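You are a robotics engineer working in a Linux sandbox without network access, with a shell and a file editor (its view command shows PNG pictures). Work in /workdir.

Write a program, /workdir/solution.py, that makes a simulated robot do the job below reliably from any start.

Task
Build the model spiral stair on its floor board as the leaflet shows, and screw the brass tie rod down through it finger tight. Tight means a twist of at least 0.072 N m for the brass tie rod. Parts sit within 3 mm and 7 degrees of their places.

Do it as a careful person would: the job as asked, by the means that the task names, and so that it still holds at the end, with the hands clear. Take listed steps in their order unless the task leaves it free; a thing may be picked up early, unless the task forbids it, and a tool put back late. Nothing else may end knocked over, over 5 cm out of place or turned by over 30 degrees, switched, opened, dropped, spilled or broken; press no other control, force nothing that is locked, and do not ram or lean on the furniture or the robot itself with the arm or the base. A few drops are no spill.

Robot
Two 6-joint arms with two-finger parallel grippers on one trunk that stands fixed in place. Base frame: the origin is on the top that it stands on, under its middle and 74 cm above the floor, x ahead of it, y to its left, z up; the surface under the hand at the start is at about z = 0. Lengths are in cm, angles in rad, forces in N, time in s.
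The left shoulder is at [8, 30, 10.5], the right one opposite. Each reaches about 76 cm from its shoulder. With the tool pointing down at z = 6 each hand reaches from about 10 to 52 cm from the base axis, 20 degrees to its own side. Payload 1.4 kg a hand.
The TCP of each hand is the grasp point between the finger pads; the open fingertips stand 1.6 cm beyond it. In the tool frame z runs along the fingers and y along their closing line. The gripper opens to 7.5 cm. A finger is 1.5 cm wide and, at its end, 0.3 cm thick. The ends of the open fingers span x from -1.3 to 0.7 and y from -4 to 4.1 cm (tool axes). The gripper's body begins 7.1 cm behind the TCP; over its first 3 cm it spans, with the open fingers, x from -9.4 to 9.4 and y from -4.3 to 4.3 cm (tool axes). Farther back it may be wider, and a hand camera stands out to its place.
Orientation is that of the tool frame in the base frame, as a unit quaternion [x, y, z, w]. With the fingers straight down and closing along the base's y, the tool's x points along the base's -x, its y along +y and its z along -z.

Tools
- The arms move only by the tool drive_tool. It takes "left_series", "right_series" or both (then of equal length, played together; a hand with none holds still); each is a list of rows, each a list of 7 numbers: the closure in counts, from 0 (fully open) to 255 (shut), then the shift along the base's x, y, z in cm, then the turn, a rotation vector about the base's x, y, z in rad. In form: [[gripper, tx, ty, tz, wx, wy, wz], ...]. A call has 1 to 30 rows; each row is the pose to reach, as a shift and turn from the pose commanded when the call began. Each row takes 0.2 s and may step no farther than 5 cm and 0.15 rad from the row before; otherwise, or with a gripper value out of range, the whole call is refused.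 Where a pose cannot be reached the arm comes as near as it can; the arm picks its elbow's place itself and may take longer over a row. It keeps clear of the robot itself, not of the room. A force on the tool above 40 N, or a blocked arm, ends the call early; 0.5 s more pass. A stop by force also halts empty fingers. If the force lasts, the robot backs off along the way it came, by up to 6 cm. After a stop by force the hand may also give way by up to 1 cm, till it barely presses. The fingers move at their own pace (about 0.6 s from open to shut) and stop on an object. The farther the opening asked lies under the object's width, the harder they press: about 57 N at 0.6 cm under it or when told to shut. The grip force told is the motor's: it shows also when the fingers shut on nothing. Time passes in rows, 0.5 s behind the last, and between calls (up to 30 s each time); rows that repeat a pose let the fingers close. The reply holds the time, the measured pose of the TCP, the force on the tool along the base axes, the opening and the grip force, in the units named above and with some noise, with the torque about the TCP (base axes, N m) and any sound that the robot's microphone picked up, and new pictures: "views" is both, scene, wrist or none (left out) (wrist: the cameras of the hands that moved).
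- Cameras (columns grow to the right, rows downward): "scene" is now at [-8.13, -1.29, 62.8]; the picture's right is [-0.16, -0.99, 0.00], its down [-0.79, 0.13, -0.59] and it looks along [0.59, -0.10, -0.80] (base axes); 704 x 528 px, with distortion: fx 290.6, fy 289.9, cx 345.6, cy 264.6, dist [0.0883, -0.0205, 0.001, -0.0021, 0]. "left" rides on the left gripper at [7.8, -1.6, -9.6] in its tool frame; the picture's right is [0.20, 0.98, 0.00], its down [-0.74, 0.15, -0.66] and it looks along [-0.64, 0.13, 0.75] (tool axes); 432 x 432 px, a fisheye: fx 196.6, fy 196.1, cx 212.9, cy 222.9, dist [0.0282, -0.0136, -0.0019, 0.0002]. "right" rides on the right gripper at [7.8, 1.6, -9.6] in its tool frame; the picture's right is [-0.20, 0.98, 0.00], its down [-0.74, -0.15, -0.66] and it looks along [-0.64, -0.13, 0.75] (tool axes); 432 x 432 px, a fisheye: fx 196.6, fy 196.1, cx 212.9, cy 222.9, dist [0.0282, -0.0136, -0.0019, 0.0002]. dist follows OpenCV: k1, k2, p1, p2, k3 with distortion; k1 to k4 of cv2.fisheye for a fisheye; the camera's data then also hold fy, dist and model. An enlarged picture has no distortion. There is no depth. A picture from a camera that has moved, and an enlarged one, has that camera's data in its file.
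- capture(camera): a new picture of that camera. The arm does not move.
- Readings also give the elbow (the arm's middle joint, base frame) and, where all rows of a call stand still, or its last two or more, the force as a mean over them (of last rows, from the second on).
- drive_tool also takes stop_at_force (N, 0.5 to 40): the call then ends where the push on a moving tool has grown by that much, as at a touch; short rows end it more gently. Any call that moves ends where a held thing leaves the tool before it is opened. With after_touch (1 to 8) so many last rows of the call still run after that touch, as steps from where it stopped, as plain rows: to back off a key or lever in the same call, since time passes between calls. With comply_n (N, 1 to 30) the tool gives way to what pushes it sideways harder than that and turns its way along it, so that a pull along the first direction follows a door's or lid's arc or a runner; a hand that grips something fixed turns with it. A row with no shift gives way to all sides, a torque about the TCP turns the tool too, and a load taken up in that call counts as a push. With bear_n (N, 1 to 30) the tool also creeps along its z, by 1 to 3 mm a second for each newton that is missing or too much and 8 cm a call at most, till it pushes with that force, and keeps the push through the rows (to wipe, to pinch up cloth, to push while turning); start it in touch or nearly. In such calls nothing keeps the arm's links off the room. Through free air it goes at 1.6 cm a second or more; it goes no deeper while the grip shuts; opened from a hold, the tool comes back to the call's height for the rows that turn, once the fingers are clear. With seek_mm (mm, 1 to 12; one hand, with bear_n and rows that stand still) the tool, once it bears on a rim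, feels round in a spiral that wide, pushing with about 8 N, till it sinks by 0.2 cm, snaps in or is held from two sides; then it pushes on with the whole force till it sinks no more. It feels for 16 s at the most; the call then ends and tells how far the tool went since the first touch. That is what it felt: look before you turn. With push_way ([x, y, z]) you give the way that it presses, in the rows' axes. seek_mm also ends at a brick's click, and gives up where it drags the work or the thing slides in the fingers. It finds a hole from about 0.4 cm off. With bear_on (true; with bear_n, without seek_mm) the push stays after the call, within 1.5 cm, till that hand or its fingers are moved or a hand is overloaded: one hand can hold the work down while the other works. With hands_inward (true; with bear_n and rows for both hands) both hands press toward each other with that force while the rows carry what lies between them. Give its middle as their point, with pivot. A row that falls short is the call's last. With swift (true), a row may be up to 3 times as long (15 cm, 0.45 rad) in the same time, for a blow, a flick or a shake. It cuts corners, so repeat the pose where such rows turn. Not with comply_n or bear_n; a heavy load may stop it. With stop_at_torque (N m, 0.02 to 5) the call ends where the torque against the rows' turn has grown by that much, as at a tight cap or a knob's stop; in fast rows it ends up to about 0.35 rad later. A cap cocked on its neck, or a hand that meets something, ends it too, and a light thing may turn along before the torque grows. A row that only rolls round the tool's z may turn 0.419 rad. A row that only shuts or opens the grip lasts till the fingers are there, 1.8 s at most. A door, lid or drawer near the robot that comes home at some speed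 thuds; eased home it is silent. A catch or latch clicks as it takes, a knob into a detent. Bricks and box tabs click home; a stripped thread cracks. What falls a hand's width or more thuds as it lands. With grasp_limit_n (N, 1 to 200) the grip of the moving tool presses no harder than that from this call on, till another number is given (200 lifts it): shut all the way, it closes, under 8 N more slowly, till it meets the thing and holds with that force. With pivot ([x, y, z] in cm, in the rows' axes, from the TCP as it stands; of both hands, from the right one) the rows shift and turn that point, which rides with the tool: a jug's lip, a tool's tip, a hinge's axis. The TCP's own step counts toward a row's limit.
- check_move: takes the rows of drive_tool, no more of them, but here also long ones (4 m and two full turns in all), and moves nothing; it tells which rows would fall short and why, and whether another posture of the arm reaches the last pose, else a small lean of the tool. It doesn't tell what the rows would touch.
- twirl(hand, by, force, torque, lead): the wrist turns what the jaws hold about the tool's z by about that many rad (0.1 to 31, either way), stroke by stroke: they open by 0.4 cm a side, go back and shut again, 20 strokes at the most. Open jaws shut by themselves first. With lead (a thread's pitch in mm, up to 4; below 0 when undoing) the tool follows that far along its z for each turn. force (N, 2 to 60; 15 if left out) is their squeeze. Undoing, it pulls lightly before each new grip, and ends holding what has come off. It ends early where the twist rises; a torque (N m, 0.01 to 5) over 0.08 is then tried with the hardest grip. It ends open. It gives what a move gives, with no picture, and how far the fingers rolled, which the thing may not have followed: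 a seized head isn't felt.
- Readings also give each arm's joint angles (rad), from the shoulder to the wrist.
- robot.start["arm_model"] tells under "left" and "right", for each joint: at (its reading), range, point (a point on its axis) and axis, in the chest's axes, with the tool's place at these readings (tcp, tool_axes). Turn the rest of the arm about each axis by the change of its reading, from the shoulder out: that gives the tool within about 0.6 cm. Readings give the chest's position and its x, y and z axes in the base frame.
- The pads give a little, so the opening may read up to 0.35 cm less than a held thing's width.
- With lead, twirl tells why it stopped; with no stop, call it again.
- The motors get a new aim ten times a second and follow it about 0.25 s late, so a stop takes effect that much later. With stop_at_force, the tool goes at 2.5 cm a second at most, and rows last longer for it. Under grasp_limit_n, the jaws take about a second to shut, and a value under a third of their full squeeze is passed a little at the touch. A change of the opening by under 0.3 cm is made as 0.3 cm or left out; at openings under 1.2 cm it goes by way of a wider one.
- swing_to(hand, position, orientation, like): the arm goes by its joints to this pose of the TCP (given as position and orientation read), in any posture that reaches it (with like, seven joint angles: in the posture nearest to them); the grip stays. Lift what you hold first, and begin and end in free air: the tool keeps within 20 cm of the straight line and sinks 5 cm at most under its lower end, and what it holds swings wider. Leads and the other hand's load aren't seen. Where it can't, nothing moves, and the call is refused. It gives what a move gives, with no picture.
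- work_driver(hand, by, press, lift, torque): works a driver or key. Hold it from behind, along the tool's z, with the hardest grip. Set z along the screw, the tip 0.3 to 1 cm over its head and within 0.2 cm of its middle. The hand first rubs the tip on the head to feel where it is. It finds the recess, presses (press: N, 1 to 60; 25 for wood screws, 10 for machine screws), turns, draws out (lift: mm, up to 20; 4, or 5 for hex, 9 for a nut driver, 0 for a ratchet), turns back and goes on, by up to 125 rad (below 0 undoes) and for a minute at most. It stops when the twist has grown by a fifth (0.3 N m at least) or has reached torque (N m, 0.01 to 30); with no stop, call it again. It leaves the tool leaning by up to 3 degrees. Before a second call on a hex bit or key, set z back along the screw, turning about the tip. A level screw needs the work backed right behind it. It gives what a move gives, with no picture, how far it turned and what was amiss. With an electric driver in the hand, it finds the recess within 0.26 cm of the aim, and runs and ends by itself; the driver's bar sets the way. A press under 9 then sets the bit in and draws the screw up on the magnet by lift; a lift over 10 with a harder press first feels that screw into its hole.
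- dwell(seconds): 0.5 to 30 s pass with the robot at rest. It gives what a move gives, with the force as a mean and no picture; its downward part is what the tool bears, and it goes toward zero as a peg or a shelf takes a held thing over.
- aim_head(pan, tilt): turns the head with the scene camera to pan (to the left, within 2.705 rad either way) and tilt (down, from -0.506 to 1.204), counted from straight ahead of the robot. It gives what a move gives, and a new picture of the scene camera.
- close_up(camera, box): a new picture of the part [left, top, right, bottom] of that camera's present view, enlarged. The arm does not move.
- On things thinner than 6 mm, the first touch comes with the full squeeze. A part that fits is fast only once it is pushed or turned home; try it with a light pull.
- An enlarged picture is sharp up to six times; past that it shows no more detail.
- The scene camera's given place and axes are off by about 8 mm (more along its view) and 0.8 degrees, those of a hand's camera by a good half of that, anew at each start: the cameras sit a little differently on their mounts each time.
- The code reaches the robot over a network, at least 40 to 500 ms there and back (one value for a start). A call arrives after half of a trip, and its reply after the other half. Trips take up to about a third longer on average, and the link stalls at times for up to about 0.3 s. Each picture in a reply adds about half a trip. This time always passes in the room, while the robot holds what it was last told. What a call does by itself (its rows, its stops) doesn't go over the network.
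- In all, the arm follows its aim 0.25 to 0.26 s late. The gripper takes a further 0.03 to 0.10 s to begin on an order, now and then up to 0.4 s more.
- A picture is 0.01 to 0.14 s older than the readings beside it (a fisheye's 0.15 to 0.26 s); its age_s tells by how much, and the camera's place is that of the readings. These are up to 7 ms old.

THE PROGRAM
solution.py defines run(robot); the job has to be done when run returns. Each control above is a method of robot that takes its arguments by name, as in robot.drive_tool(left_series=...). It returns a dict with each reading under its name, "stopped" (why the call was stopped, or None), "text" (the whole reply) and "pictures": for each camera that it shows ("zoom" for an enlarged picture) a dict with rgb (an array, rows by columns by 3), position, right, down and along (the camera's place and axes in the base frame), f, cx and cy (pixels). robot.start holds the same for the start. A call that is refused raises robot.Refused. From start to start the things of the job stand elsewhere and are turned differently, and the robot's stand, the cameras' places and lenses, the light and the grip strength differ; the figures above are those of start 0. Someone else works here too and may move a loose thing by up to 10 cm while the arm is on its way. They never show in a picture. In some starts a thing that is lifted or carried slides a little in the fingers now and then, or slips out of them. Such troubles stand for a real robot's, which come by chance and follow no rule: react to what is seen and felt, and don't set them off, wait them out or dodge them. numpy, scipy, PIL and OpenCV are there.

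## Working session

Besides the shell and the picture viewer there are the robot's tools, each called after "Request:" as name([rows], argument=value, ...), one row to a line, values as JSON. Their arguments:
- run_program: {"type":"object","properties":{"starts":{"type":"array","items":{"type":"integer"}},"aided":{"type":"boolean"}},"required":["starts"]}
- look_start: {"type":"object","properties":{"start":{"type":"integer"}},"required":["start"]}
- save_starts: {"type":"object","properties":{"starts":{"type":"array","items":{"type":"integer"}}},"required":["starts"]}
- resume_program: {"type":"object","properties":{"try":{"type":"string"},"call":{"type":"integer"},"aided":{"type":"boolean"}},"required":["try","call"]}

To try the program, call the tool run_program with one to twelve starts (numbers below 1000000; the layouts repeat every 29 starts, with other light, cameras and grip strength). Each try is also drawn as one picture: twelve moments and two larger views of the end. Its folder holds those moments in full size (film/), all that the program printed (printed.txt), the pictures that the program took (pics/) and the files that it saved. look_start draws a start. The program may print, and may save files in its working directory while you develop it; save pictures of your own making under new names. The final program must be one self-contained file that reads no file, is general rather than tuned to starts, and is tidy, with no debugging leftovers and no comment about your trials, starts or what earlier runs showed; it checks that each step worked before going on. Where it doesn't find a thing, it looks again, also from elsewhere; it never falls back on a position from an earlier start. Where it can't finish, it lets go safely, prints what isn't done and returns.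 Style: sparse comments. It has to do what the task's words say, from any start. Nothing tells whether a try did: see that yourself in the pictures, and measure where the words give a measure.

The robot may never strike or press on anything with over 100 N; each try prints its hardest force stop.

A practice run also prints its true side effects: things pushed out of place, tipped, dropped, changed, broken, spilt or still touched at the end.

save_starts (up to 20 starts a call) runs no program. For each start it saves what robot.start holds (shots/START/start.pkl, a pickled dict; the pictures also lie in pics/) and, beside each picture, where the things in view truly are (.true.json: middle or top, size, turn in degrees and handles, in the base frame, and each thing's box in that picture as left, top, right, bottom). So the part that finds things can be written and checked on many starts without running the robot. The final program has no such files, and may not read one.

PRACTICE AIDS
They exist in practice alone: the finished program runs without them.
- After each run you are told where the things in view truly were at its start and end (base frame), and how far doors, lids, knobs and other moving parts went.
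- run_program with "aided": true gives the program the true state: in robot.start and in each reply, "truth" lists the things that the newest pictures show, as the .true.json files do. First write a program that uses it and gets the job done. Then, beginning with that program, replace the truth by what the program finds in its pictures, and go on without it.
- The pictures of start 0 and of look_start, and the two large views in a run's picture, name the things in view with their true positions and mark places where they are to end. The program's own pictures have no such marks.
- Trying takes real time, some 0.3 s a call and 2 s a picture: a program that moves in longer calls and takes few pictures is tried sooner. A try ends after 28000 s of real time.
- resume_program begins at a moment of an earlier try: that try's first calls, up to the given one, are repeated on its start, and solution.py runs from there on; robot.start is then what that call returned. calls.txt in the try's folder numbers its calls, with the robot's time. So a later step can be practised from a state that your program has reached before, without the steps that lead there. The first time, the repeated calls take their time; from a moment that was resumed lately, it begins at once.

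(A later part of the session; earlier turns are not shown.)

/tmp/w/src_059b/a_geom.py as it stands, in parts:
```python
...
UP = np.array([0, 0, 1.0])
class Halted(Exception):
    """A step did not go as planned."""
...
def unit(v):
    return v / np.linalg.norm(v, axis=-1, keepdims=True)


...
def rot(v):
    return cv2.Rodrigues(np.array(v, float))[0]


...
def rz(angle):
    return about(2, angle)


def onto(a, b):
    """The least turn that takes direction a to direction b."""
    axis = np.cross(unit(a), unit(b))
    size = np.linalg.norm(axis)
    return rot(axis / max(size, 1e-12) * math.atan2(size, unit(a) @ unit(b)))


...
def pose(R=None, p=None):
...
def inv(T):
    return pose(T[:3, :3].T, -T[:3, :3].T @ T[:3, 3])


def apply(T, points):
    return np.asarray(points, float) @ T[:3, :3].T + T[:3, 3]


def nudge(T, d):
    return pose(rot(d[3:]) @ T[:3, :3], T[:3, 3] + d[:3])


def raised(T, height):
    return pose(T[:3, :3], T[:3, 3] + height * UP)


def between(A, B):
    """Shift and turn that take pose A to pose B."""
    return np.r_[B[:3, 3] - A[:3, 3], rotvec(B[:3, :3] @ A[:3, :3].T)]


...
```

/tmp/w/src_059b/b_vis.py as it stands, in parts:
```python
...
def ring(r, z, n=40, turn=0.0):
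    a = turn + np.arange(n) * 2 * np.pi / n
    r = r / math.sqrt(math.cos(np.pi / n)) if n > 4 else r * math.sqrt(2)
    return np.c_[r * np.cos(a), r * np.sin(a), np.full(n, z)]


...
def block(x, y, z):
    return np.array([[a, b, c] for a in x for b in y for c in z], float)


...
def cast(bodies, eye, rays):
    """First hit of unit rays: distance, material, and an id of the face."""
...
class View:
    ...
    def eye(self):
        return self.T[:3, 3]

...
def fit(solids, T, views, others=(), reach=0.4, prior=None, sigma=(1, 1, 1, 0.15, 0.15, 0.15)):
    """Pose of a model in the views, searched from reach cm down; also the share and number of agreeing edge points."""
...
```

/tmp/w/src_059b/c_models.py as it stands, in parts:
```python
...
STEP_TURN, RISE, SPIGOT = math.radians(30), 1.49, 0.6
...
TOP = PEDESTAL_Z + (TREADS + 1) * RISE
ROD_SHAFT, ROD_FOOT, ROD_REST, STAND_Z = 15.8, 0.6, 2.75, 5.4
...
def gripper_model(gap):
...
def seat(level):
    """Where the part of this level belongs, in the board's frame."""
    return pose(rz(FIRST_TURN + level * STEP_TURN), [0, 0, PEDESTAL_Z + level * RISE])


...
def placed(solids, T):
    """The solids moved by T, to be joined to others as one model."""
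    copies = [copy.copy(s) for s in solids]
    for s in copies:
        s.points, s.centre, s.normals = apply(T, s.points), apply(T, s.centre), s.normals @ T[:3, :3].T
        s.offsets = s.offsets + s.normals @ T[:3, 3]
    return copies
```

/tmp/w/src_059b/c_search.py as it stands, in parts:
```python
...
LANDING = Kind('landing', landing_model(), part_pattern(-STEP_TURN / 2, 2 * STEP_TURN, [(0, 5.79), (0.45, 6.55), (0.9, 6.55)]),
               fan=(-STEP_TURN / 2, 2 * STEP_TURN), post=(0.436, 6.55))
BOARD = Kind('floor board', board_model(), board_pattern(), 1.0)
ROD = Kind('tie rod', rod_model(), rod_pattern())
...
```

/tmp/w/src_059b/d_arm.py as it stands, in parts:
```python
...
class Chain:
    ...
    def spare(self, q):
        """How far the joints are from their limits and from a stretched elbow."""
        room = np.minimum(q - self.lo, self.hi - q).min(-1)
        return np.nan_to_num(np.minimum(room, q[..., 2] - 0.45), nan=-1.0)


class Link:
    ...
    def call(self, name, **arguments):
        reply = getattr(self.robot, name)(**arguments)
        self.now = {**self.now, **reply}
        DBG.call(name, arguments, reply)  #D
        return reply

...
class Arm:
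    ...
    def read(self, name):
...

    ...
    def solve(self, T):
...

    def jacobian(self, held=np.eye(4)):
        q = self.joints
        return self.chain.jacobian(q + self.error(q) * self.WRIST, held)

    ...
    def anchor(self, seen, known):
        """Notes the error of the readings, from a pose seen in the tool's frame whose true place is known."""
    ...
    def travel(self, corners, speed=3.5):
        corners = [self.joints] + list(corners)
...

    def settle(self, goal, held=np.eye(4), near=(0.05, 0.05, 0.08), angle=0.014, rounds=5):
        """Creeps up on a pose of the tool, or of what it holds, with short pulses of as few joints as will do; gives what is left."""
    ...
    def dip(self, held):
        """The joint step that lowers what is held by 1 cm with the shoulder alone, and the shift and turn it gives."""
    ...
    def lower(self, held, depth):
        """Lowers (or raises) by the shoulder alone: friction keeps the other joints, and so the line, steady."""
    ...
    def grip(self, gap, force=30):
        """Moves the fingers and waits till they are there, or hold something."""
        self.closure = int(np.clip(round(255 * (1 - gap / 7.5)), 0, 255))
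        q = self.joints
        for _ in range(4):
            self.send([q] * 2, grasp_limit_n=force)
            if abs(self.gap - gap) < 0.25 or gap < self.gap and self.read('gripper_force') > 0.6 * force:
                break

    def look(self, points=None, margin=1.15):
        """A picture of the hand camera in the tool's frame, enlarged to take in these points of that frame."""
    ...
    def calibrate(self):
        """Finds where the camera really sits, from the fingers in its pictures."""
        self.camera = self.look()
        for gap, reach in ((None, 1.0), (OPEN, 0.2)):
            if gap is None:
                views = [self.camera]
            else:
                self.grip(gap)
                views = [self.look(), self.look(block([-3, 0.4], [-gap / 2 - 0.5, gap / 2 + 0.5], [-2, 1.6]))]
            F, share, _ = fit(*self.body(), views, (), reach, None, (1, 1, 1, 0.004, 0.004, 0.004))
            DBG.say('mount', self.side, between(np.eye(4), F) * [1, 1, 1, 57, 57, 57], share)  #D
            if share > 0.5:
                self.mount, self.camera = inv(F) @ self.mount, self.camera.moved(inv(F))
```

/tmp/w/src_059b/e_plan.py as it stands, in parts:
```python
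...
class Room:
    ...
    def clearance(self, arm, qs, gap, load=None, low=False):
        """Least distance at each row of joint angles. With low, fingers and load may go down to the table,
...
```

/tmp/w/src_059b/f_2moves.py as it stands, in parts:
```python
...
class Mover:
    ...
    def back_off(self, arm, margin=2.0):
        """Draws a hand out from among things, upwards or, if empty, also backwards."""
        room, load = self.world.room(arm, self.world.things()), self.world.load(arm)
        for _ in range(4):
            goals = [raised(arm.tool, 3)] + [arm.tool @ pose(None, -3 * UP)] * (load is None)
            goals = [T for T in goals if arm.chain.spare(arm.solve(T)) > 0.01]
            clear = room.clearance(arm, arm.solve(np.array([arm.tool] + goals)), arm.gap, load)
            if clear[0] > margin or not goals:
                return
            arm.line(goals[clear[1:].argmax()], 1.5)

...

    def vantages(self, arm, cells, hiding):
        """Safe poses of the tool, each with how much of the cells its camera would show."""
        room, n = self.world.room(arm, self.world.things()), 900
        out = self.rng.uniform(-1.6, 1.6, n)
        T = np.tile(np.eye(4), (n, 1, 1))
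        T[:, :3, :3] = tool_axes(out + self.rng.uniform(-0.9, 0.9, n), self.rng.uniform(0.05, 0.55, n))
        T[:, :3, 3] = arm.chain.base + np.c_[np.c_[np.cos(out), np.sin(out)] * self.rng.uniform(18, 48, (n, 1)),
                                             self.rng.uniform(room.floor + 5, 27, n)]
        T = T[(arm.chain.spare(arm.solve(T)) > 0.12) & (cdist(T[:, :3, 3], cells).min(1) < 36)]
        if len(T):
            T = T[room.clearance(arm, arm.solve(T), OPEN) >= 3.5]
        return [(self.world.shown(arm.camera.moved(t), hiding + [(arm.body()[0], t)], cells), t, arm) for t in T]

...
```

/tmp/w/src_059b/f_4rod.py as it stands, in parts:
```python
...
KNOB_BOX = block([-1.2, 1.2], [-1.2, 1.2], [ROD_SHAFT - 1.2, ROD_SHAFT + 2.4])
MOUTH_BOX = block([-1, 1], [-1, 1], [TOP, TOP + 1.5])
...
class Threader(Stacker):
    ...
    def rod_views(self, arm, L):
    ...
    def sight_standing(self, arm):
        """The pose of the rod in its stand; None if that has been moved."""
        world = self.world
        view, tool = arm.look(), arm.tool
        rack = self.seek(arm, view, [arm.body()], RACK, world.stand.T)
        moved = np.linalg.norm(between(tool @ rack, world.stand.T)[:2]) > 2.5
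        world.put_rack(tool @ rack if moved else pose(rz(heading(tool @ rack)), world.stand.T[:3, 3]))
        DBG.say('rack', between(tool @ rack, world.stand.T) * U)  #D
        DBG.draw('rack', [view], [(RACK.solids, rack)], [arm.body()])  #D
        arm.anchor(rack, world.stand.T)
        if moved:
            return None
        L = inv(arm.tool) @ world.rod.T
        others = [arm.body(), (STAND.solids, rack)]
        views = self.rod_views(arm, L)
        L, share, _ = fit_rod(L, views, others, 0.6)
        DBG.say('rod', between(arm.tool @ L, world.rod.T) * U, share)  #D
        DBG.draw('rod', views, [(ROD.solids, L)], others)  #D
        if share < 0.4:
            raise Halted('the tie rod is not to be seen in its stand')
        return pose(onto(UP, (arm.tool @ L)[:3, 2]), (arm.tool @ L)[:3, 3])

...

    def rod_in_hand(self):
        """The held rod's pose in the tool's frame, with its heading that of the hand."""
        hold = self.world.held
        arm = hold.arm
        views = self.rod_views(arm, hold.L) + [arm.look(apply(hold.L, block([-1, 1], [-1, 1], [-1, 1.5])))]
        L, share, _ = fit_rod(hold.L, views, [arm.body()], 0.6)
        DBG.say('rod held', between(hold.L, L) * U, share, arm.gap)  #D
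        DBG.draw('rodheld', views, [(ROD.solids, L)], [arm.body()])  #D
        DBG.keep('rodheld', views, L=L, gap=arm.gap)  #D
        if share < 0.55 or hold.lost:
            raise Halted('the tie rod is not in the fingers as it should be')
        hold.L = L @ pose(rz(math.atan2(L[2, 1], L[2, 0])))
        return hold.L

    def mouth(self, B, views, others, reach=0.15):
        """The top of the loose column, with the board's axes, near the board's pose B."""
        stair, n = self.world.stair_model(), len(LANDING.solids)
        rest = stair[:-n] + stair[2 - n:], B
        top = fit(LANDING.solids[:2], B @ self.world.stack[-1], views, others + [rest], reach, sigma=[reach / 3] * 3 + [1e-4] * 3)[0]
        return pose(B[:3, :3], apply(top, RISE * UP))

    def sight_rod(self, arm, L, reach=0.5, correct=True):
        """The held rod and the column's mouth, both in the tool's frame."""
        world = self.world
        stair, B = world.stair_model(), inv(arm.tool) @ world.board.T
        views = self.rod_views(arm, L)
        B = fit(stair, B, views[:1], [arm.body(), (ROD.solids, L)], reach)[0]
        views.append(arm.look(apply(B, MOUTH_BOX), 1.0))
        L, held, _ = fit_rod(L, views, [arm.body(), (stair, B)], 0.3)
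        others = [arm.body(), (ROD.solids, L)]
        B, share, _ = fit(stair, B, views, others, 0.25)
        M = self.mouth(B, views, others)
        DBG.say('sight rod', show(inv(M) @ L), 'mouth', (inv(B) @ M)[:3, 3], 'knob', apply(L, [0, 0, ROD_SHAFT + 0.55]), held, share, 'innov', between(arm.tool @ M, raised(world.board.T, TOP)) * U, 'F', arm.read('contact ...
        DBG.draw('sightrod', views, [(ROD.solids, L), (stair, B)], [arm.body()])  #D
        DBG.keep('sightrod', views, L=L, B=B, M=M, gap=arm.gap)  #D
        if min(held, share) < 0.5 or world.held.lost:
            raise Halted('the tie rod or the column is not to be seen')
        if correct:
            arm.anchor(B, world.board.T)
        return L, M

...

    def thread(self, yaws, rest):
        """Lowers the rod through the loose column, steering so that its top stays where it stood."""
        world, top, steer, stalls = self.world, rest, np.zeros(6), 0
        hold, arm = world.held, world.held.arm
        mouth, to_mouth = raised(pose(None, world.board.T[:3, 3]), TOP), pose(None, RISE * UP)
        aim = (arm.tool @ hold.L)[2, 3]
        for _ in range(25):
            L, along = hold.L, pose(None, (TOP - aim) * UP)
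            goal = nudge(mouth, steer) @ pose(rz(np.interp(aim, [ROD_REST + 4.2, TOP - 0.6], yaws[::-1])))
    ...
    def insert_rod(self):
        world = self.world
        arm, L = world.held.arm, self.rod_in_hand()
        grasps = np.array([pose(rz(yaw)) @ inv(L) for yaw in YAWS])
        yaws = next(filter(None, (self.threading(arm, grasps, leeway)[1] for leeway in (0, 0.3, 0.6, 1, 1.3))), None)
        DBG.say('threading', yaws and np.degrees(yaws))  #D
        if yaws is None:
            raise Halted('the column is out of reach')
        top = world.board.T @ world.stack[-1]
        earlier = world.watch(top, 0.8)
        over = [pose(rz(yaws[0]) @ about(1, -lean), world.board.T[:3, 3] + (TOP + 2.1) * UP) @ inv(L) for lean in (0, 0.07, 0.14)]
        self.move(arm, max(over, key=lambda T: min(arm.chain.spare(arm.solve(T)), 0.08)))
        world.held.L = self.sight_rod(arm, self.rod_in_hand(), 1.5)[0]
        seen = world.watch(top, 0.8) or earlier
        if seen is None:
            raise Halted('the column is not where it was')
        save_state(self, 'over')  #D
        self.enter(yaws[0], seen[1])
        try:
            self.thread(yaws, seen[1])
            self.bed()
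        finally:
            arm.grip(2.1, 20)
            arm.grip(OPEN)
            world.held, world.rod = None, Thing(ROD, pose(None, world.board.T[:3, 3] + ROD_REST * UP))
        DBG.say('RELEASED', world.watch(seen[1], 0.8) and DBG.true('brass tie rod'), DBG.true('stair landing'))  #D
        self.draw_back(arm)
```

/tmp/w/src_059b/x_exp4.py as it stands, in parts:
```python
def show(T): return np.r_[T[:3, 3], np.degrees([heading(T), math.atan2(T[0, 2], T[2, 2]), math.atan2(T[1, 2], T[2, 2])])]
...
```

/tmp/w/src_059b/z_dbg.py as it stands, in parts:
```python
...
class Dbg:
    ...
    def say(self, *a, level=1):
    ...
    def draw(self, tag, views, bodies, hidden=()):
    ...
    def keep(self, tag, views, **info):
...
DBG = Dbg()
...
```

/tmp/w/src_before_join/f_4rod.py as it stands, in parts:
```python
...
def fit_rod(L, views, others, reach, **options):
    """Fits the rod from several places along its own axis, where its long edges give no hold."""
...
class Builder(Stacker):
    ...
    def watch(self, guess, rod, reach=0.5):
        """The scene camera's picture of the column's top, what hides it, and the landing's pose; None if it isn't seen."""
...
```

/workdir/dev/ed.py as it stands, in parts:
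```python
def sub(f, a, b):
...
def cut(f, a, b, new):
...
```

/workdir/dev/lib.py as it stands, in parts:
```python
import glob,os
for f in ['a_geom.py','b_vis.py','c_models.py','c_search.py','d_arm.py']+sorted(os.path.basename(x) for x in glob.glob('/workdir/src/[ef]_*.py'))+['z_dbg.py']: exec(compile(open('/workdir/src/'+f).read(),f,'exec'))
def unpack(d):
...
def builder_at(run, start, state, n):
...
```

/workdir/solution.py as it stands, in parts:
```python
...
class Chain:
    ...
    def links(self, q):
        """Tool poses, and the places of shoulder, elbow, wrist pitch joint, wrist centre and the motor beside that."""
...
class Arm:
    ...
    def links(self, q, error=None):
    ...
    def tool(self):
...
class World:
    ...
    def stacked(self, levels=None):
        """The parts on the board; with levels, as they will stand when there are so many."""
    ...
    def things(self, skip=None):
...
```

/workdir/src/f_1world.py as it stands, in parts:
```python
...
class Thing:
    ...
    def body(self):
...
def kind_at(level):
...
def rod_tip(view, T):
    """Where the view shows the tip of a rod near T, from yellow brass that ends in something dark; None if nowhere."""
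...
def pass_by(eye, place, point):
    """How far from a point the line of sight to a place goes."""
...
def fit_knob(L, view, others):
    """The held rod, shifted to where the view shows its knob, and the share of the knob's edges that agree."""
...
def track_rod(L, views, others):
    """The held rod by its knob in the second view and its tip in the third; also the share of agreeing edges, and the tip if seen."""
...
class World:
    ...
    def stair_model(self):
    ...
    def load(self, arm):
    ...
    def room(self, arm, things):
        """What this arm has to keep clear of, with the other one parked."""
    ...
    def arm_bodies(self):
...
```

View /tmp/w/m2.png

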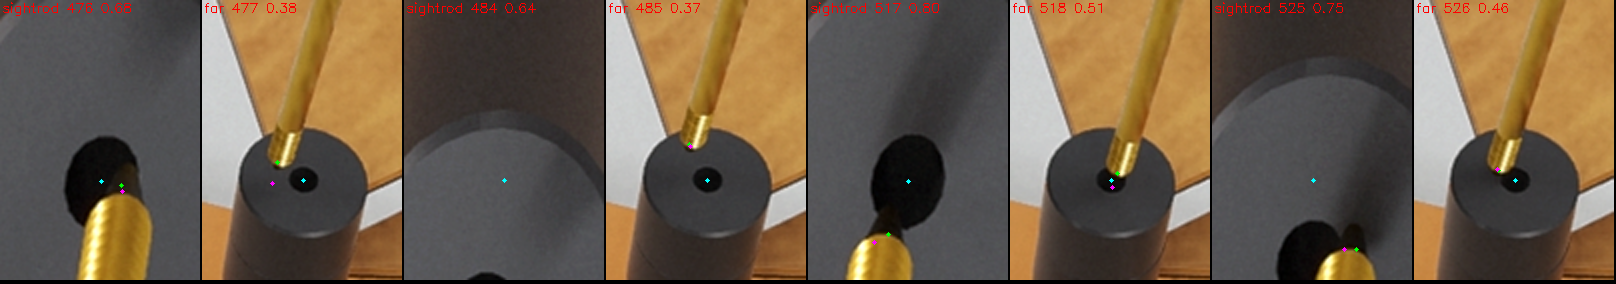

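```bash
cd /workdir && cat > dev/an71.py <<'EOF'
__name__="x"; exec(open("/workdir/dev/an62.py").read())
import sys,time
stair=BOARD.solids+[s for j in range(10) for s in placed(kind_at(j).solids,seat(j))]
n_=len(LANDING.solids)
rows=[]; anch={}; out=[]
for r,t,n,vs,i in D:
    if r[:3] not in sys.argv[1:] or t!='sightrod': continue
    if r not in anch:
        anch[r]={d[1]:d[3] for d in pickle.load(open(f'/workdir/runs/{r}/data.pkl','rb'))[1] if d[0]=='anchor'}
    a=anch[r].get(n)
    if a is None: continue
    B=i['B']; pred=nudge(a['true'],-a['miss']); P=inv(pred)@a['true']@B
    out.append((r,n,vs,i,P))
pickle.dump(out,open('/tmp/w/mouth.pkl','wb'))
for r,n,vs,i,P in out:
    V=[unpack(v) for v in vs]; B=i['B']
    others=[(gripper_model(round(i['gap'],1)),np.eye(4)),(ROD.solids,i['L'])]
    B1,s1,a1=fit(stair,B,V,others,0.25)
    B2,s2,a2=fit(stair,P,V,others,0.25)
    m=lambda B: fit(LANDING.solids[:2],B@seat(9),V[2:],others+[(stair[:-n_]+stair[2-n_:],B)],0.15,sigma=[.05]*3+[1e-4]*3)
    m1,m2=m(B1),m(B2)
    d=lambda A,C: pass_by(V[2].eye,apply(A,TOP*UP),apply(C,TOP*UP))
    rows.append((s1,s2,m1[1],m2[1],d(B,P),d(B1,B2)))
    if s1<0.75 or m1[1]<0.7: print(r,n,np.array(rows[-1]),a1,a2,m1[2],m2[2])
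print(np.nanpercentile(rows,[0,5,25,50,75,95,100],axis=0),len(rows))
EOF
python3 dev/an71.py 059 051 044 041| tail -70
```

```text
041_start100 455 [0.93 0.94 0.   0.   0.07 0.05] 78 85 0 0
041_start100 459 [0.93 0.94 0.   0.   0.02 0.02] 79 80 0 0
041_start104 639 [0.78 0.77 0.58 0.91 0.15 0.17] 655 661 18 48
044_start122 462 [0.75 0.76 0.87 0.89 0.26 0.  ] 589 600 43 43
044_start122 474 [0.71 0.7  0.86 0.89 0.05 0.02] 598 597 37 39
044_start122 490 [0.74 0.76 0.83 0.8  0.06 0.  ] 642 663 39 37
051_start110 503 [0.72 0.71 0.36 0.86 0.04 0.14] 649 636 14 46
059_start163 539 [0.75 0.75 0.35 0.35 0.03 0.  ] 595 598 6 6
059_start163 543 [0.76 0.75 0.35 0.35 0.   0.  ] 595 593 6 6
059_start163 551 [0.74 0.73 0.93 0.92 0.08 0.05] 638 619 50 48
059_start163 557 [0.74 0.76 0.88 0.88 0.07 0.  ] 640 654 42 42
059_start170 484 [0.67 0.52 0.1  0.76 0.53 0.55] 636 540 6 45
059_start170 525 [0.67 0.55 0.26 0.78 0.3  0.33] 681 586 13 44
[[0.67 0.25 0.   0.   0.   0.  ]
 [0.76 0.72 0.78 0.41 0.   0.  ]
 [0.84 0.82 0.87 0.86 0.03 0.  ]
 [0.88 0.88 0.92 0.91 0.06 0.  ]
 [0.91 0.91 0.95 0.95 0.15 0.  ]
 [0.96 0.96 1.   0.99 0.53 0.1 ]
 [0.99 0.98 1.   1.   0.79 0.65]] 242
```

```bash
cd /workdir && cp -r src /tmp/w/src_pre60 && cat > /tmp/w/e1.py <<'EOF'
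exec(open('/workdir/dev/ed.py').read())
f='f_4rod.py'
cut(f,"    def rod_in_hand(self):","    def thread(self, yaws, rest):",'''    def rod_in_hand(self):
        """The held rod's pose in the tool's frame, with its heading that of the hand."""
        hold = self.world.held
        arm = hold.arm
        views = self.rod_views(arm, hold.L) + [arm.look(apply(hold.L, block([-1, 1], [-1, 1], [-1, 1.5])))]
        L, share, tip = track_rod(hold.L, views, [arm.body()])
        DBG.say('rod held', between(hold.L, L) * U, share, arm.gap, 'knob', apply(L, [0, 0, ROD_SHAFT + 0.55]), DBG.knob, 'tip', DBG.score)  #D
        DBG.draw('rodheld', views, [(ROD.solids, L)], [arm.body()])  #D
        DBG.keep('rodheld', views, L=L, gap=arm.gap)  #D
        if share < 0.55 or hold.lost:
            raise Halted('the tie rod is not in the fingers as it should be')
        hold.L = L @ pose(rz(math.atan2(L[2, 1], L[2, 0])))
        return hold.L

    def mouth(self, B, views, others, reach=0.15):
        """The top of the loose column, with the board's axes, near the board's pose B."""
        stair, n, fits = self.world.stair_model(), len(LANDING.solids), []
        for shift in np.vstack([np.zeros(3), ring(0.25, 0, 6), ring(0.5, 0, 10)]):
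            near = B @ pose(None, shift)
            top, share, agree = fit(LANDING.solids[:2], near @ self.world.stack[-1], views, others + [(stair[:-n] + stair[2 - n:], near)],
                                    reach, sigma=[reach / 3] * 3 + [1e-4] * 3)
            fits.append(pose(B[:3, :3], apply(top, RISE * UP)))
            DBG.mouth = len(fits), share, agree  #D
            if share > 0.7 and agree > 25:
                return fits[-1]
        return fits[0]

    def sight_rod(self, reach=0.5, correct=True):
        """The held rod and the column's mouth in the tool's frame, and the line of sight to the tip in the mouth's, if that is seen."""
        world, arm, L = self.world, self.world.held.arm, self.world.held.L
        stair, B = world.stair_model(), inv(arm.tool) @ world.board.T
        views = self.rod_views(arm, L)
        B = fit(stair, B, views[:1], [arm.body(), (ROD.solids, L)], reach)[0]
        views.append(arm.look(apply(B, MOUTH_BOX), 1.0))
        L, held, tip = track_rod(L, views, [arm.body(), (stair, B)])
        others = [arm.body(), (ROD.solids, L)]
        B, share, _ = fit(stair, B, views, others, 0.25)
        M = self.mouth(B, views, others)
        DBG.say('sight rod', show(inv(M) @ L), 'mouth', (inv(B) @ M)[:3, 3], DBG.mouth, 'knob', apply(L, [0, 0, ROD_SHAFT + 0.55]), DBG.knob, 'tip', DBG.score, held, share, 'innov', between(arm.tool @ M, raised(world.board.T, TOP)) * U, 'F', arm.read('contact_force'))  #D
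        DBG.draw('sightrod', views, [(ROD.solids, L), (stair, B)], [arm.body()])  #D
        DBG.keep('sightrod', views, L=L, B=B, M=M, gap=arm.gap)  #D
        if min(held, share) < 0.5 or world.held.lost:
            raise Halted('the tie rod or the column is not to be seen')
        if correct:
            arm.anchor(B, world.board.T)
        return L, M, [] if tip is None else [apply(inv(M), [views[-1].eye, tip])]

    def second_sight(self, rod, top):
        """The scene camera's line of sight to the tip, if that is seen; this and the rod's pose are in the mouth's frame."""
        seen = self.world.watch(top)
        if seen is None:
            return []
        view, top = seen
        B, hiding = top @ inv(self.world.stack[-1]), self.world.arm_bodies()[:-1]
        N = self.mouth(B, [view], hiding + [(ROD.solids, raised(B, TOP) @ rod)])
        tip = rod_tip(view, N @ rod)
        DBG.say('   second sight', tip is not None and apply(inv(N), tip), DBG.score, DBG.mouth)  #D
        DBG.draw('far', [view], [(ROD.solids, N @ rod if tip is None else pose((N @ rod)[:3, :3], tip))], hiding)  #D
        DBG.keep('far', [view], T=N @ rod, N=N, guess=N @ rod)  #D
        if tip is None or np.isfinite(cast(hiding, view.eye, unit(tip - view.eye)[None])[0][0]):
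            return []
        return [apply(inv(N), [view.eye, tip])]

    def sight_tip(self, top):
        """As sight_rod, with the tip put where the lines of sight of both cameras meet."""
        L, M, lines = self.sight_rod()
        rod, across = inv(M) @ L, unit(np.cross(UP, apply(inv(M), self.world.held.arm.camera.eye)))
        weight = np.outer(across, across) / 0.08 ** 2 + np.diag(1 / np.square([0.5, 0.5, 0.12]))
        pull = weight @ rod[:3, 3]
        for eye, place in lines + self.second_sight(rod, top):
            if pass_by(eye, place, rod[:3, 3]) < (0.5 if lines else 2.5):
                square = (np.eye(3) - np.outer(unit(place - eye), unit(place - eye))) / 0.04 ** 2
                weight, pull = weight + square, pull + square @ place
        tip = np.linalg.solve(weight, pull)
        return M @ pose(onto(rod[:3, 2], apply(rod, ROD_SHAFT * UP) - tip) @ rod[:3, :3], tip), M

    def enter(self, yaw, top):
        """Pecks at the column's mouth till the cameras show that the rod ends in it."""
        hold = self.world.held
        arm = hold.arm
        for attempt in range(8):
            aside = self.rng.normal(size=3) * [1, 1, 0] * 0.04 * max(attempt - 1, 0)
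            for _ in range(7):
                L, M = self.sight_tip(top)
                hold.L, mouth, drift = L, (arm.tool @ M)[:3, 3] + aside, arm.dip(L)[1][:3]
                tip = (arm.tool @ L)[:3, 3] - mouth
                miss = np.linalg.norm(tip + tip[2] * drift)
                DBG.say('   tip', tip, 'miss', miss)  #D
                if miss < 0.1 and tip[2] < 0.7:
                    break
                if tip[2] < 0.15:
                    arm.lower(L, tip[2] - 0.5)
                goal = pose(rz(yaw), mouth - (0.4 if miss < 0.4 else 0.9) * drift)
                arm.settle(goal, L, (0.05, 0.05, 0.13), (0.03, 0.03, 0.2), 4)
            else:
                continue
            for _ in range(3):
                left = (arm.tool @ L)[2, 3] - mouth[2] + 0.6
                if left > 0.15:
                    arm.lower(L, min(left, 0.5))
            now, M, lines = self.sight_rod(correct=False)
            depth = -(inv(M) @ now)[2, 3]
            misses = [pass_by(*line, -0.25 * UP) for line in lines + self.second_sight(inv(M) @ L, top)]
            DBG.say('PECK', depth, np.array(misses))  #D
            if depth > 0.3 and max(misses, default=1) < 0.45:
                return
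            arm.lower(L, -0.5 - max(depth, 0))
        raise Halted('the tie rod will not go into the column')

''')
sub(f,'''            views = self.rod_views(arm, L)
            now, share, _ = fit_rod(L, views, [arm.body(), (world.stair_model(), inv(arm.tool) @ world.board.T)], 0.3)
''','''            now, share = fit_knob(L, arm.look(apply(L, KNOB_BOX)), [arm.body()])
''')
sub(f,'''        world.held.L = self.sight_rod(arm, self.rod_in_hand(), 1.5)[0]
''','''        self.rod_in_hand()
        world.held.L = self.sight_rod(1.5)[0]
''')
EOF
cat dev/ed.py; python3 /tmp/w/e1.py; grep -n "def ring" -A4 src/*.py | head; grep -n "sight_rod\|second_sight\|fit_rod" src/f_*.py
```

```text
def sub(f, a, b):
    s=open('/workdir/src/'+f).read()
    assert s.count(a)==1, (f,a,s.count(a))
    open('/workdir/src/'+f,'w').write(s.replace(a,b))
def cut(f, a, b, new):
    s=open('/workdir/src/'+f).read()
    assert s.count(a)==1, (f,a,s.count(a))
    i=s.index(a); j=s.index(b,i) if b else len(s)
    open('/workdir/src/'+f,'w').write(s[:i]+new+s[j:])
src/b_vis.py:36:def ring(r, z, n=40, turn=0.0):
src/b_vis.py-37-    a = turn + np.arange(n) * 2 * np.pi / n
src/b_vis.py-38-    r = r / math.sqrt(math.cos(np.pi / n)) if n > 4 else r * math.sqrt(2)
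src/b_vis.py-39-    return np.c_[r * np.cos(a), r * np.sin(a), np.full(n, z)]
src/b_vis.py-40-
src/f_1world.py:76:def fit_rod(L, views, others, reach, **options):
src/f_1world.py:314:        T, share, agree = fit_rod(B @ pose(None, (lowest + highest) / 2 * UP), [view], hiding, (highest - lowest) / 2,
src/f_1world.py:344:        T, share, agree = fit_rod(raised(stand, ROD_FOOT), [view], hiding + [(STAND.solids, stand)], 0.75)
src/f_1world.py:356:                T, share, agree = fit_rod(T, [close], hiding, 0.75)
src/f_4rod.py:70:        L, share, _ = fit_rod(L, views, others, 0.6)
src/f_4rod.py:82:        T = fit_rod(T, [view], hiding, 0.75)[0]
src/f_4rod.py:84:        T, share, _ = fit_rod(T, views, hiding, 0.3)
src/f_4rod.py:157:    def sight_rod(self, reach=0.5, correct=True):
src/f_4rod.py:177:    def second_sight(self, rod, top):
src/f_4rod.py:194:        """As sight_rod, with the tip put where the lines of sight of both cameras meet."""
src/f_4rod.py:195:        L, M, lines = self.sight_rod()
src/f_4rod.py:199:        for eye, place in lines + self.second_sight(rod, top):
src/f_4rod.py:230:            now, M, lines = self.sight_rod(correct=False)
src/f_4rod.py:232:            misses = [pass_by(*line, -0.25 * UP) for line in lines + self.second_sight(inv(M) @ L, top)]
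src/f_4rod.py:295:        world.held.L = self.sight_rod(1.5)[0]
src/f_5screw.py:85:        rod, own, _ = fit_rod(rod, local, others, reach * 0.6, sigma=(0.02, 0.02, 1, 1e-4, 1e-4, 1e-4))
```

```bash
cd /workdir && sed -n '/^class Room/,$p' src/e_plan.py | head -130; grep -n "back_off\|draw_back" src/f_*.py
```

```text
class Room:
    """Obstacles as balls, over a floor that things not yet seen may reach up to, and in front of the leaning leaflets."""
    CLUTTER, LEAFLET_SLOPE = 2.5, 0.5

    def __init__(self, balls, body, floor, back, bases):
        self.balls, self.body, self.floor, self.back, self.bases = balls, body, floor, back, bases

    def clearance(self, arm, qs, gap, load=None, low=False):
        """Least distance at each row of joint angles. With low, fingers and load may go down to the table,
        and it is left to the robot to judge a close pass of its own body."""
        T, joints = arm.links(np.atleast_2d(qs))
        R, p = T[:, :3, :3], T[:, :3, 3]
        shape = hand_shape(arm.side, round(gap, 1))
        corners = shape[2] if load is None else np.vstack([load[:, :3], shape[2]])
        span = np.linalg.norm(corners - [0, 0, -6], axis=1).max() + 4
        along = np.linspace(0, 1, 6)[:, None, None]
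        upper, *fore = (joints[:, k] + along * (joints[:, k + 1] - joints[:, k]) for k in range(4))

        def beside(balls, limb, radius):
            tall = balls[balls[:, 2] + balls[:, 3] > limb[..., 2].min() - 10]
            return (cdist(limb.reshape(-1, 3), tall[:, :3]) - tall[:, 3]).min(1, initial=10).reshape(len(limb), -1).min(0) - radius

        def distance(balls):
            least = np.full(len(T), 4.0)
            i, j = np.nonzero(cdist(p - 6 * R[:, :, 2], balls[:, :3]) - balls[:, 3] < span)
            local = np.einsum('nk,nkl->nl', balls[j, :3] - p[i], R[i])
            apart = hand_distance(local, shape)
            if load is not None and len(local):
                apart = np.minimum(apart, cdist(local, load[:, :3]).min(1) - load[0, 3])
            np.minimum.at(least, i, apart - balls[j, 3])
            return np.minimum(least, beside(balls, np.vstack(fore), 4.2))

        # The robot keeps its hand cameras wide of the arms' bases.
        lens = np.linspace([9.8, 2, -11.1], [10.5, 2, -5], 3) * [1, -np.sign(arm.chain.base[1]), 1] @ R.transpose(0, 2, 1) + p[:, None]
        lens[..., 2] = np.maximum(lens[..., 2] - 8.6, 0)
        lens = (np.linalg.norm(lens[:, None] - self.bases[:, None], axis=3) - [7.4, 5.9, 4.4]).min((1, 2))
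        folded = hand_distance(np.einsum('snk,nkl->snl', upper - p, R).reshape(-1, 3), shape).reshape(6, -1).min(0) - 4.0
        own = np.min([distance(self.body), lens, folded], 0)
        outer = np.hstack([corners @ R.transpose(0, 2, 1) + p[:, None], joints[:, 4:] + [3.8, 0, -2]])
        return np.min([distance(self.balls), beside(self.balls, upper[2:], 5.4), np.maximum(own, 0.35 + 0.13 * own) if low else own,
                       outer[:, -33 if low else 0:, 2].min(1) - (self.CLUTTER if low else self.floor),
                       (self.back + self.LEAFLET_SLOPE * outer[..., 2] - outer[..., 0]).min(1)], 0)

    def route(self, arm, goal, gap, load=None):
        """Corners of a free path through joint space, or None."""
        start = arm.joints
        rng = np.random.default_rng(1)
        ends = np.array([start, goal])
        at_ends = self.clearance(arm, ends, gap, load)

        def apart(A, B):
            return (cdist(arm.chain.fk(A)[:, :3, 3], arm.chain.fk(B)[:, :3, 3]) + 12 * cdist(A, B, 'chebyshev'))

        def free(qs, margin):
            need = np.minimum(margin, (at_ends - 0.3 + 0.12 * apart(qs, ends)).min(1))
            return self.clearance(arm, qs, gap, load) >= need

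        for margin, count in ((2.5, 0), (2.5, 250), (2.0, 600), (1.2, 900)):
            share = np.clip(rng.uniform(-0.5, 1.5, (count, 1)), 0, 1)
            T = arm.chain.fk(start + share * (goal - start))
            spread = rng.choice([3, 6, 12], count)[:, None]
            T[:, :3, 3] += np.c_[rng.normal(size=(count, 2)) * spread, rng.uniform(0, 14, count)]
            out = rz(np.arctan2(T[:, 1, 3] - arm.chain.base[1], T[:, 0, 3] - arm.chain.base[0]))
            T[:, :3, :3] = (out @ about(1, -rng.uniform(0, 0.5, count)) @ rz(rng.normal(size=count) * 0.3)
                            @ out.transpose(0, 2, 1) @ T[:, :3, :3])
            vias = arm.chain.ik(T)
            vias = vias[arm.chain.spare(vias) > 0.06]
            nodes = np.vstack([ends, vias[free(vias, margin + 0.3)][:200] if len(vias) else vias])
            cost = apart(nodes, nodes) + 8
            checked = set()
            for _ in range(350):
                lengths, before = dijkstra(cost, indices=1, return_predecessors=True)
                if np.isinf(lengths[0]):
                    break
                way = [0]
                while way[-1] != 1:
                    way.append(before[way[-1]])
                for a, b in zip(way, way[1:]):
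                    if (a, b) not in checked:
                        if not free(np.linspace(nodes[a], nodes[b], 2 + int(cost[a, b] / 2)), margin).all():
                            cost[a, b] = cost[b, a] = np.inf
                            break
                        checked.add((a, b))
                else:
                    return nodes[way[1:]]
        return None


# ---------------------------------------------------------------- grasps

Grasps = collections.namedtuple('Grasps', 'poses cost puts')


def standing_grasps(kind):
    """All ways to take a standing part: tool poses in the part's frame, each with a cost of its own.
    Those by the handrail serve only to move it to a better place."""
    tilts = np.linspace(-0.42, 0.7, 9)
    yaw, tilt = (a.ravel() for a in np.meshgrid(np.radians(np.arange(0, 360, 12)), tilts))
    middle, half = np.mean(kind.fan), np.ptp(kind.fan) / 2
    over_plate = np.abs(np.abs(wrap(yaw - middle)) - np.pi / 2) < half + 0.55
    height = np.where(over_plate, 0.6, 0.35) + np.maximum(0, -0.29 * np.cos(tilt) - 1.29 * np.sin(tilt))
    corner = np.c_[-0.4 * np.cos(yaw), -0.4 * np.sin(yaw), height]
    T = np.array([pose(R, c - R @ [0.4, 0, 1.6]) for R, c in zip(tool_axes(yaw, tilt), corner)])
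    railing = kind.balls[kind.balls[:, 2] > 0.8]
    railing = railing[np.hypot(railing[:, 0], railing[:, 1]) > 4, :3]
    room = np.array([min(hand_distance(apply(inv(raised(t, h)), railing), hand_shape(side, OPEN)).min()
                         for h in (0, 1.5, 3) for side in ('left', 'right')) for t in T])
    hidden = np.clip(np.abs(wrap(yaw + np.pi - middle + 0.25)) - 1.7, 0, 2)
    cost = 3 * np.abs(tilt - 0.42) + 6 * np.clip(0.27 - tilt, 0, 1) + 0.6 * over_plate + 0.9 * hidden + 1 / np.clip(room, 0.1, 2.5)

    side, lean = (a.ravel() for a in np.meshgrid([-np.pi / 2, np.pi / 2], np.linspace(-1, 1, 9) * (0.64 if kind is TREAD else 0.3)))
    rail = [pose(R, polar(6, *kind.post) - R @ [-0.4, 0, 0.5]) for R in tool_axes(kind.post[0] + side, lean)]
    poses = np.vstack([T[room > 0.7], rail])
    return Grasps(poses, np.r_[cost[room > 0.7], 5 + 2 * np.abs(lean)], poses)


def finger_room(tool, points, gap=OPEN, heights=(0, 0.7, 1.5, 3, 5)):
    """The least distance of the fingers from these points, with the tool at these heights over its pose."""
    local = apply(inv(tool), points - np.multiply.outer(heights, UP)[:, None])
    return min((local @ s.normals.T - s.offsets).max(-1).min() for s in gripper_model(gap))


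def setting(kind, grasp):
    """The pose over its place in which a part so held is let go, as near upright as the hand can bring it; and the cost."""
    leans = tool_axes(0, np.linspace(-0.7, 0.8, 16))[:, None] @ about(0, np.linspace(-0.6, 0.6, 13))
    ups = leans[..., 2, :].reshape(-1, 3) @ grasp[:3, :3].T
    hand = np.vstack([hand_shape(side, OPEN)[2][-32:] for side in ('left', 'right')])
    part, fingers, body = ((points @ ups.T).min(0) for points in (kind.skin, apply(grasp, FINGERTIPS), apply(grasp, hand)))
    height = np.max([-part, 0.4 - fingers, Room.CLUTTER + 0.4 - body], 0)
    cost = 6 * np.square(np.arccos(np.clip(ups[:, 2], -1, 1))) + 2.5 * (height + part)
src/f_2moves.py:41:    def back_off(self, arm, margin=2.0):
src/f_2moves.py:52:    def draw_back(self, arm):
src/f_3stack.py:306:        self.back_off(arm, 1.0)
src/f_4rod.py:309:        self.draw_back(arm)
src/f_5screw.py:144:                self.draw_back(arm)
src/f_5screw.py:181:        self.draw_back(arm)
src/f_6job.py:46:            self.back_off(arm)
```

```bash
cd /workdir && cat > /tmp/w/e2.py <<'EOF'
exec(open('/workdir/dev/ed.py').read())
f='f_4rod.py'
sub(f,"(0.5 if lines else 2.5)","(1.0 if lines else 2.5)")
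sub(f,"fit_knob(L, arm.look(apply(L, KNOB_BOX)), [arm.body()])","fit_knob(L, arm.look(apply(L, KNOB_BOX)), [arm.body(), (world.stair_model(), inv(arm.tool) @ world.board.T)])")
f='d_arm.py'
sub(f,'''    def jacobian(self, held=np.eye(4)):
        q = self.joints
''','''    def leant(self, goals):
        """The postures for those of the poses that the joints allow; if there is none, with the least lean that helps."""
        for turns in (np.zeros((1, 3)), ring(0.08, 0, 8), ring(0.16, 0, 8), ring(0.25, 0, 8)):
            qs = self.solve(np.array([pose(rot(turn) @ T[:3, :3], T[:3, 3]) for T in goals for turn in turns]))
            qs = qs[self.chain.spare(qs) > 0.01]
            if len(qs):
                break
        return qs

    def jacobian(self, held=np.eye(4)):
        q = self.joints
''')
sub(f,"if abs(self.gap - gap) < 0.25 or gap","if abs(self.gap - gap) < 0.15 or gap")
sub(f,'''                self.grip(gap)
''','''                self.grip(gap)
                self.link.call('dwell', seconds=0.5)
''')
sub(f,'''            if share > 0.5:
                self.mount''','''            if share > 0.5 and np.linalg.norm(F[:3, 3]) < 2.5 * reach:
                self.mount''')
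f='f_2moves.py'
cut(f,"            goals = [raised(arm.tool, 3)] + [arm","    def vantages(",'''            qs = arm.leant([raised(arm.tool, 3)] + [arm.tool @ pose(None, -3 * UP)] * (load is None))
            clear = room.clearance(arm, np.vstack([arm.joints, qs]), arm.gap, load)
            if clear[0] > margin or len(qs) == 0:
                return
            arm.travel([qs[clear[1:].argmax()]], 1.5)

    def draw_back(self, arm):
        """Takes the open fingers off the knob, backwards or, if the joints won't have that, upwards."""
        for q in arm.leant([arm.tool @ pose(None, -4 * UP), raised(arm.tool, 3)])[:1]:
            arm.travel([q], 0.8)

''')
EOF
python3 /tmp/w/e2.py; grep -h "^\[.*mount" runs/05[19]_*/log.txt | sed 's/.*mount//' | head -100 | awk '{print}' | column -c 200 | head -60; grep -n "\.grip(" src/f_*.py | cut -c1-140
```

```text
src/f_3stack.py:147:        arm.grip(0)
src/f_3stack.py:272:        arm.grip(OPEN)
src/f_3stack.py:295:            arm.grip(0)
src/f_3stack.py:321:        arm.grip(OPEN)
src/f_4rod.py:103:        arm.grip(0, 20)
src/f_4rod.py:125:        arm.grip(OPEN)
src/f_4rod.py:305:            arm.grip(2.1, 20)
src/f_4rod.py:306:            arm.grip(OPEN)
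src/f_5screw.py:40:        self.arm.grip(0, force)
src/f_5screw.py:140:            arm.grip(OPEN, GENTLE)
src/f_5screw.py:166:            arm.grip(OPEN, GENTLE)
src/f_5screw.py:180:        arm.grip(OPEN, GENTLE)
src/f_6job.py:45:                arm.grip(OPEN)bash: column: command not found
```

```bash
cd /workdir && grep -h "^\[.*mount" runs/059_*/log.txt | sed 's/.*mount//' | paste - - - - | cut -c1-230; python3 - <<'EOF'
import pickle,glob,collections,numpy as np
c=collections.Counter()
for f in glob.glob('/workdir/runs/059_*/data.pkl')[:6]:
    log,_=pickle.load(open(f,'rb'))
    for k,(name,args,r) in enumerate(log[:-1]):
        if name=='drive_tool' and 'grasp_limit_n' in args:
            side='left' if 'left_series' in args else 'right'
            cl=args[side+'_series'][0][0]
            if cl<250 and 'grasp_limit_n' not in log[k+1][1]:
                later=next((x[2][side+'_finger_gap'] for x in log[k+1:] if side+'_finger_gap' in x[2] and x[0]=='drive_tool'),None)
                c[(cl,r[side+'_finger_gap'],later)]+=1
print(sorted(c.items(),key=str))
EOF
```

```text
 left [ 0.12 -0.37 -0.56  0.06  0.14  0.02] 0.957	 left [ 0.02  0.08  0.22 -0.05  0.07  0.11] 0.355	 right [ 0.36 -0.25 -0.64  0.01  0.17 -0.02] 0.986	 right [ 0.12  0.06 -0.18 -0.12  0.29  0.21] 0.854
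 left [ 0.43 -0.17 -0.36  0.06  0.14 -0.04] 0.948	 left [ 0.04  0.04 -0.04  0.06  0.21 -0.02] 0.779	 right [-0.46 -0.   -0.24 -0.14  0.16  0.07] 0.985	 right [ 0.07  0.05 -0.11 -0.16  0.18  0.13] 0.803
 left [-0.77  0.26  0.57  0.    0.13  0.02] 0.984	 left [ 0.05  0.05 -0.07 -0.05  0.11  0.18] 0.775	 right [ 0.13 -0.48 -0.1  -0.08  0.15  0.06] 0.832	 right [ 0.    0.04  0.05 -0.2   0.24  0.08] 0.926
 asked; the commanded pose is now the measured one	 asked; the commanded pose is now the measured one	 left [ 0.14 -0.39 -1.14  0.04  0.14 -0.06] 0.879	 left [ 0.05  0.09 -0.09 -0.06  0.14  0.18] 0.648
 right [ 0.22  0.23  0.25 -0.06  0.16  0.04] 0.99	 right [ 0.1   0.05 -0.18 -0.1   0.2   0.16] 0.821	 asked; the commanded pose is now the measured one	 asked; the commanded pose is now the measured one
 left [-0.02 -0.31 -0.04  0.15  0.13 -0.08] 0.945	 left [ 0.06  0.08 -0.04  0.02  0.2   0.13] 0.728	 right [-0.18 -0.42  0.74 -0.14  0.14  0.09] 0.98	 right [ 0.02  0.04 -0.04 -0.23  0.17  0.18] 0.876
 asked; the commanded pose is now the measured one	 asked; the commanded pose is now the measured one	 left [-0.14 -0.09  0.23  0.17  0.14 -0.09] 0.964	 left [ 0.05  0.05 -0.04  0.04  0.2   0.07] 0.806
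 right [ 0.2  -0.39  0.09  0.02  0.14  0.  ] 0.975	 right [ 0.1   0.06 -0.14 -0.15  0.22  0.3 ] 0.876	 left [-0.41 -0.04  0.64  0.14  0.06 -0.1 ] 0.891	 left [-0.67  0.14  0.96  0.03  0.1   0.07] 0.712
 right [ 0.14 -0.23  0.31  0.05  0.14 -0.02] 0.974	 right [ 0.06  0.04 -0.16 -0.01  0.16  0.15] 0.842	 left [-0.06  0.44 -0.51 -0.05  0.14  0.07] 0.976	 left [ 0.07  0.07 -0.05 -0.29  0.25  0.25] 0.752
 right [ 0.14 -0.08 -0.27 -0.15  0.16  0.09] 0.976	 right [ 0.14  0.04 -0.24 -0.24  0.23  0.17] 0.866	 asked; the commanded pose is now the measured one	 asked; the commanded pose is now the measured one
 left [-0.39 -0.26  0.3   0.11  0.12 -0.06] 0.926	 left [-0.01  0.06 -0.   -0.02  0.14 -0.09] 0.703	 right [ 0.6  -0.49  0.3  -0.05  0.14  0.05] 0.974	 right [-0.02  0.03  0.18 -0.05 -0.02  0.18] 0.446
 asked; the commanded pose is now the measured one	 asked; the commanded pose is now the measured one	 left [ 0.04  0.32  0.06  0.16  0.14 -0.05] 0.98	 left [ 0.01  0.06  0.02  0.09  0.17 -0.12] 0.798
 right [ 0.1  -0.02 -0.81 -0.13  0.19  0.08] 0.945	 right [ 0.07  0.05 -0.1  -0.11  0.21  0.22] 0.827	 asked; the commanded pose is now the measured one	 asked; the commanded pose is now the measured one
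 left [-0.46  0.37 -0.36  0.12  0.11 -0.07] 0.95	 left [ 0.04  0.06 -0.05  0.14  0.16  0.15] 0.803	 right [ 0.39 -0.33 -0.81 -0.18  0.17  0.11] 0.892	 right [ 0.07  0.03 -0.14 -0.2   0.18  0.03] 0.799
 asked; the commanded pose is now the measured one	 asked; the commanded pose is now the measured one	 left [ 0.35 -0.3   0.02  0.07  0.14 -0.01] 0.995	 left [ 0.03  0.03 -0.09  0.04  0.15  0.26] 0.77
 right [ 0.29 -0.09 -0.37 -0.17  0.18  0.1 ] 0.986	 right [-0.11 -0.06  0.19  0.22  0.1  -0.1 ] 0.532	 asked; the commanded pose is now the measured one	 asked; the commanded pose is now the measured one
[((143, 3.19, 3.19), 1), ((143, 3.2, 3.2), 4), ((143, 3.21, 3.21), 1), ((143, 3.24, 3.24), 4), ((143, 3.25, 3.25), 15), ((143, 3.26, 3.26), 14), ((143, 3.27, 3.27), 16), ((143, 3.28, 3.28), 8), ((143, 3.29, 1.9), 1), ((143, 3.29, 3.29), 15), ((143, 3.3, 3.3), 58), ((143, 3.31, 3.31), 10), ((143, 3.33, 3.33), 27), ((143, 3.34, 3.34), 3), ((143, 5.1, 3.3), 1), ((143, 5.5, 3.2), 1), ((143, 5.51, 3.2), 1), ((143, 5.54, 3.24), 1)]
```

```bash
cd /workdir && cat src/x_full.py && ./build.sh x_full.py && python3 dev/undef.py solution.py | grep -v "unused local"; cat > dev/an72.py <<'EOF'
exec(open('/workdir/dev/lib.py').read())
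b=builder_at('059_start165',165,'0443',443); w=b.world; arm=b.arms[1]
room=w.room(arm,w.things())
print('tool',show(arm.tool),'clear',room.clearance(arm,arm.joints,arm.gap), arm.chain.spare(arm.joints))
qs=arm.leant([raised(arm.tool,3),arm.tool@pose(None,-3*UP)])
clear=room.clearance(arm,qs,arm.gap)
for q,c in zip(qs,clear): print(between(arm.tool,arm.links(q)[0]),c,arm.chain.spare(q))
skin=np.vstack([apply(t.T,t.kind.skin) for t in w.stacked()])
for q in np.linspace(arm.joints,qs[clear.argmax()],8):
    T=arm.links(q)[0]
    loc=apply(inv(T),skin)
    d=np.array([(loc@s.normals.T-s.offsets).max(-1) for s in gripper_model(3.3)]).min(0)
    print(T[:3,3],room.clearance(arm,q,arm.gap),round(d.min(),2))
EOF
python3 dev/an72.py
```

```text
def run(robot):
    DBG.patience = 9
    def action(b):
        print(b.work()); b.withdraw()
    guarded(robot, action)
unused globals ['Resumed', 'load_state', 'os', 'run', 'standing_grasps']
unused methods []
tool [ 16.08   5.12  18.64  93.04 179.77 167.04] clear [-0.32] 0.055355648529425094
[-0.   -0.    3.    0.08 -0.    0.  ] 1.5601356278294383 0.02772596804339833
[-0.   -0.    3.    0.06 -0.06  0.  ] 1.561657899212533 0.022123857627141197
[-0.01 -0.68  2.93  0.08 -0.    0.  ] 1.5033418915705663 0.042177000354508776
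[-0.01 -0.68  2.93  0.06 -0.06  0.  ] 1.4880280976365372 0.03740569295533058
[16.08  5.12 18.64] [-0.32] 0.53
[16.08  5.14 19.07] [-0.32] 0.54
[16.09  5.15 19.49] [-0.32] 0.56
[16.09  5.16 19.92] [-0.12] 0.58
[16.09  5.16 20.35] [0.29] 0.63
[16.09  5.15 20.78] [0.71] 0.79
[16.08  5.14 21.21] [1.13] 1.02
[16.08  5.12 21.64] [1.56] 1.29
```

```bash
cd /workdir && cat > dev/an73.py <<'EOF'
exec(open('/workdir/dev/lib.py').read())
import time
class W:
    stack=[seat(k) for k in range(10)]
    def stair_model(self): return BOARD.solids+[s for j in range(10) for s in placed(kind_at(j).solids,seat(j))]
t=Threader.__new__(Threader); t.world=W(); t0=time.time(); cnt=collections.Counter()
for r,n,vs,i,P in pickle.load(open('/tmp/w/mouth.pkl','rb')):
    if r[:3] not in ('059','051'): continue
    V=[unpack(v) for v in vs]; B=i['B']
    others=[(gripper_model(round(i['gap'],1)),np.eye(4)),(ROD.solids,i['L'])]
    M=t.mouth(B,V,others); cnt[DBG.mouth[0]]+=1
    if DBG.mouth[0]>1: print(r,n,DBG.mouth,(inv(i['M'])@M)[:3,3])
print(cnt,time.time()-t0); cnt=collections.Counter()
for r in sorted(glob.glob('/workdir/runs/059_*/data.pkl'))[2:10]:
    for tag,n,vs,i in pickle.load(open(r,'rb'))[1]:
        if tag=='knob' and n%3==0:
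            V=[unpack(v) for v in vs]; B=i['B']
            others=[(gripper_model(round(i['gap'],1)),np.eye(4)),(ROD.solids,i['L'])]
            M=t.mouth(B,V,others,0.3); cnt[DBG.mouth[0]]+=1
            if DBG.mouth[0]>1: print(r[-20:],n,DBG.mouth,(inv(raised(B,0)@pose(None,TOP*UP))@M)[:3,3])
print(cnt,time.time()-t0)
EOF
python3 dev/an73.py | tail -50
```

```text
051_start110 503 (17, np.float64(0.09861932938856013), 5) [ 0. -0. -0.]
059_start170 484 (17, np.float64(0.16551724137931034), 12) [0. 0. 0.]
059_start170 525 (17, np.float64(0.14925373134328357), 10) [0. 0. 0.]
Counter({1: 120, 17: 3}) 4.677904367446899
Counter({1: 29}) 5.833004713058472
```

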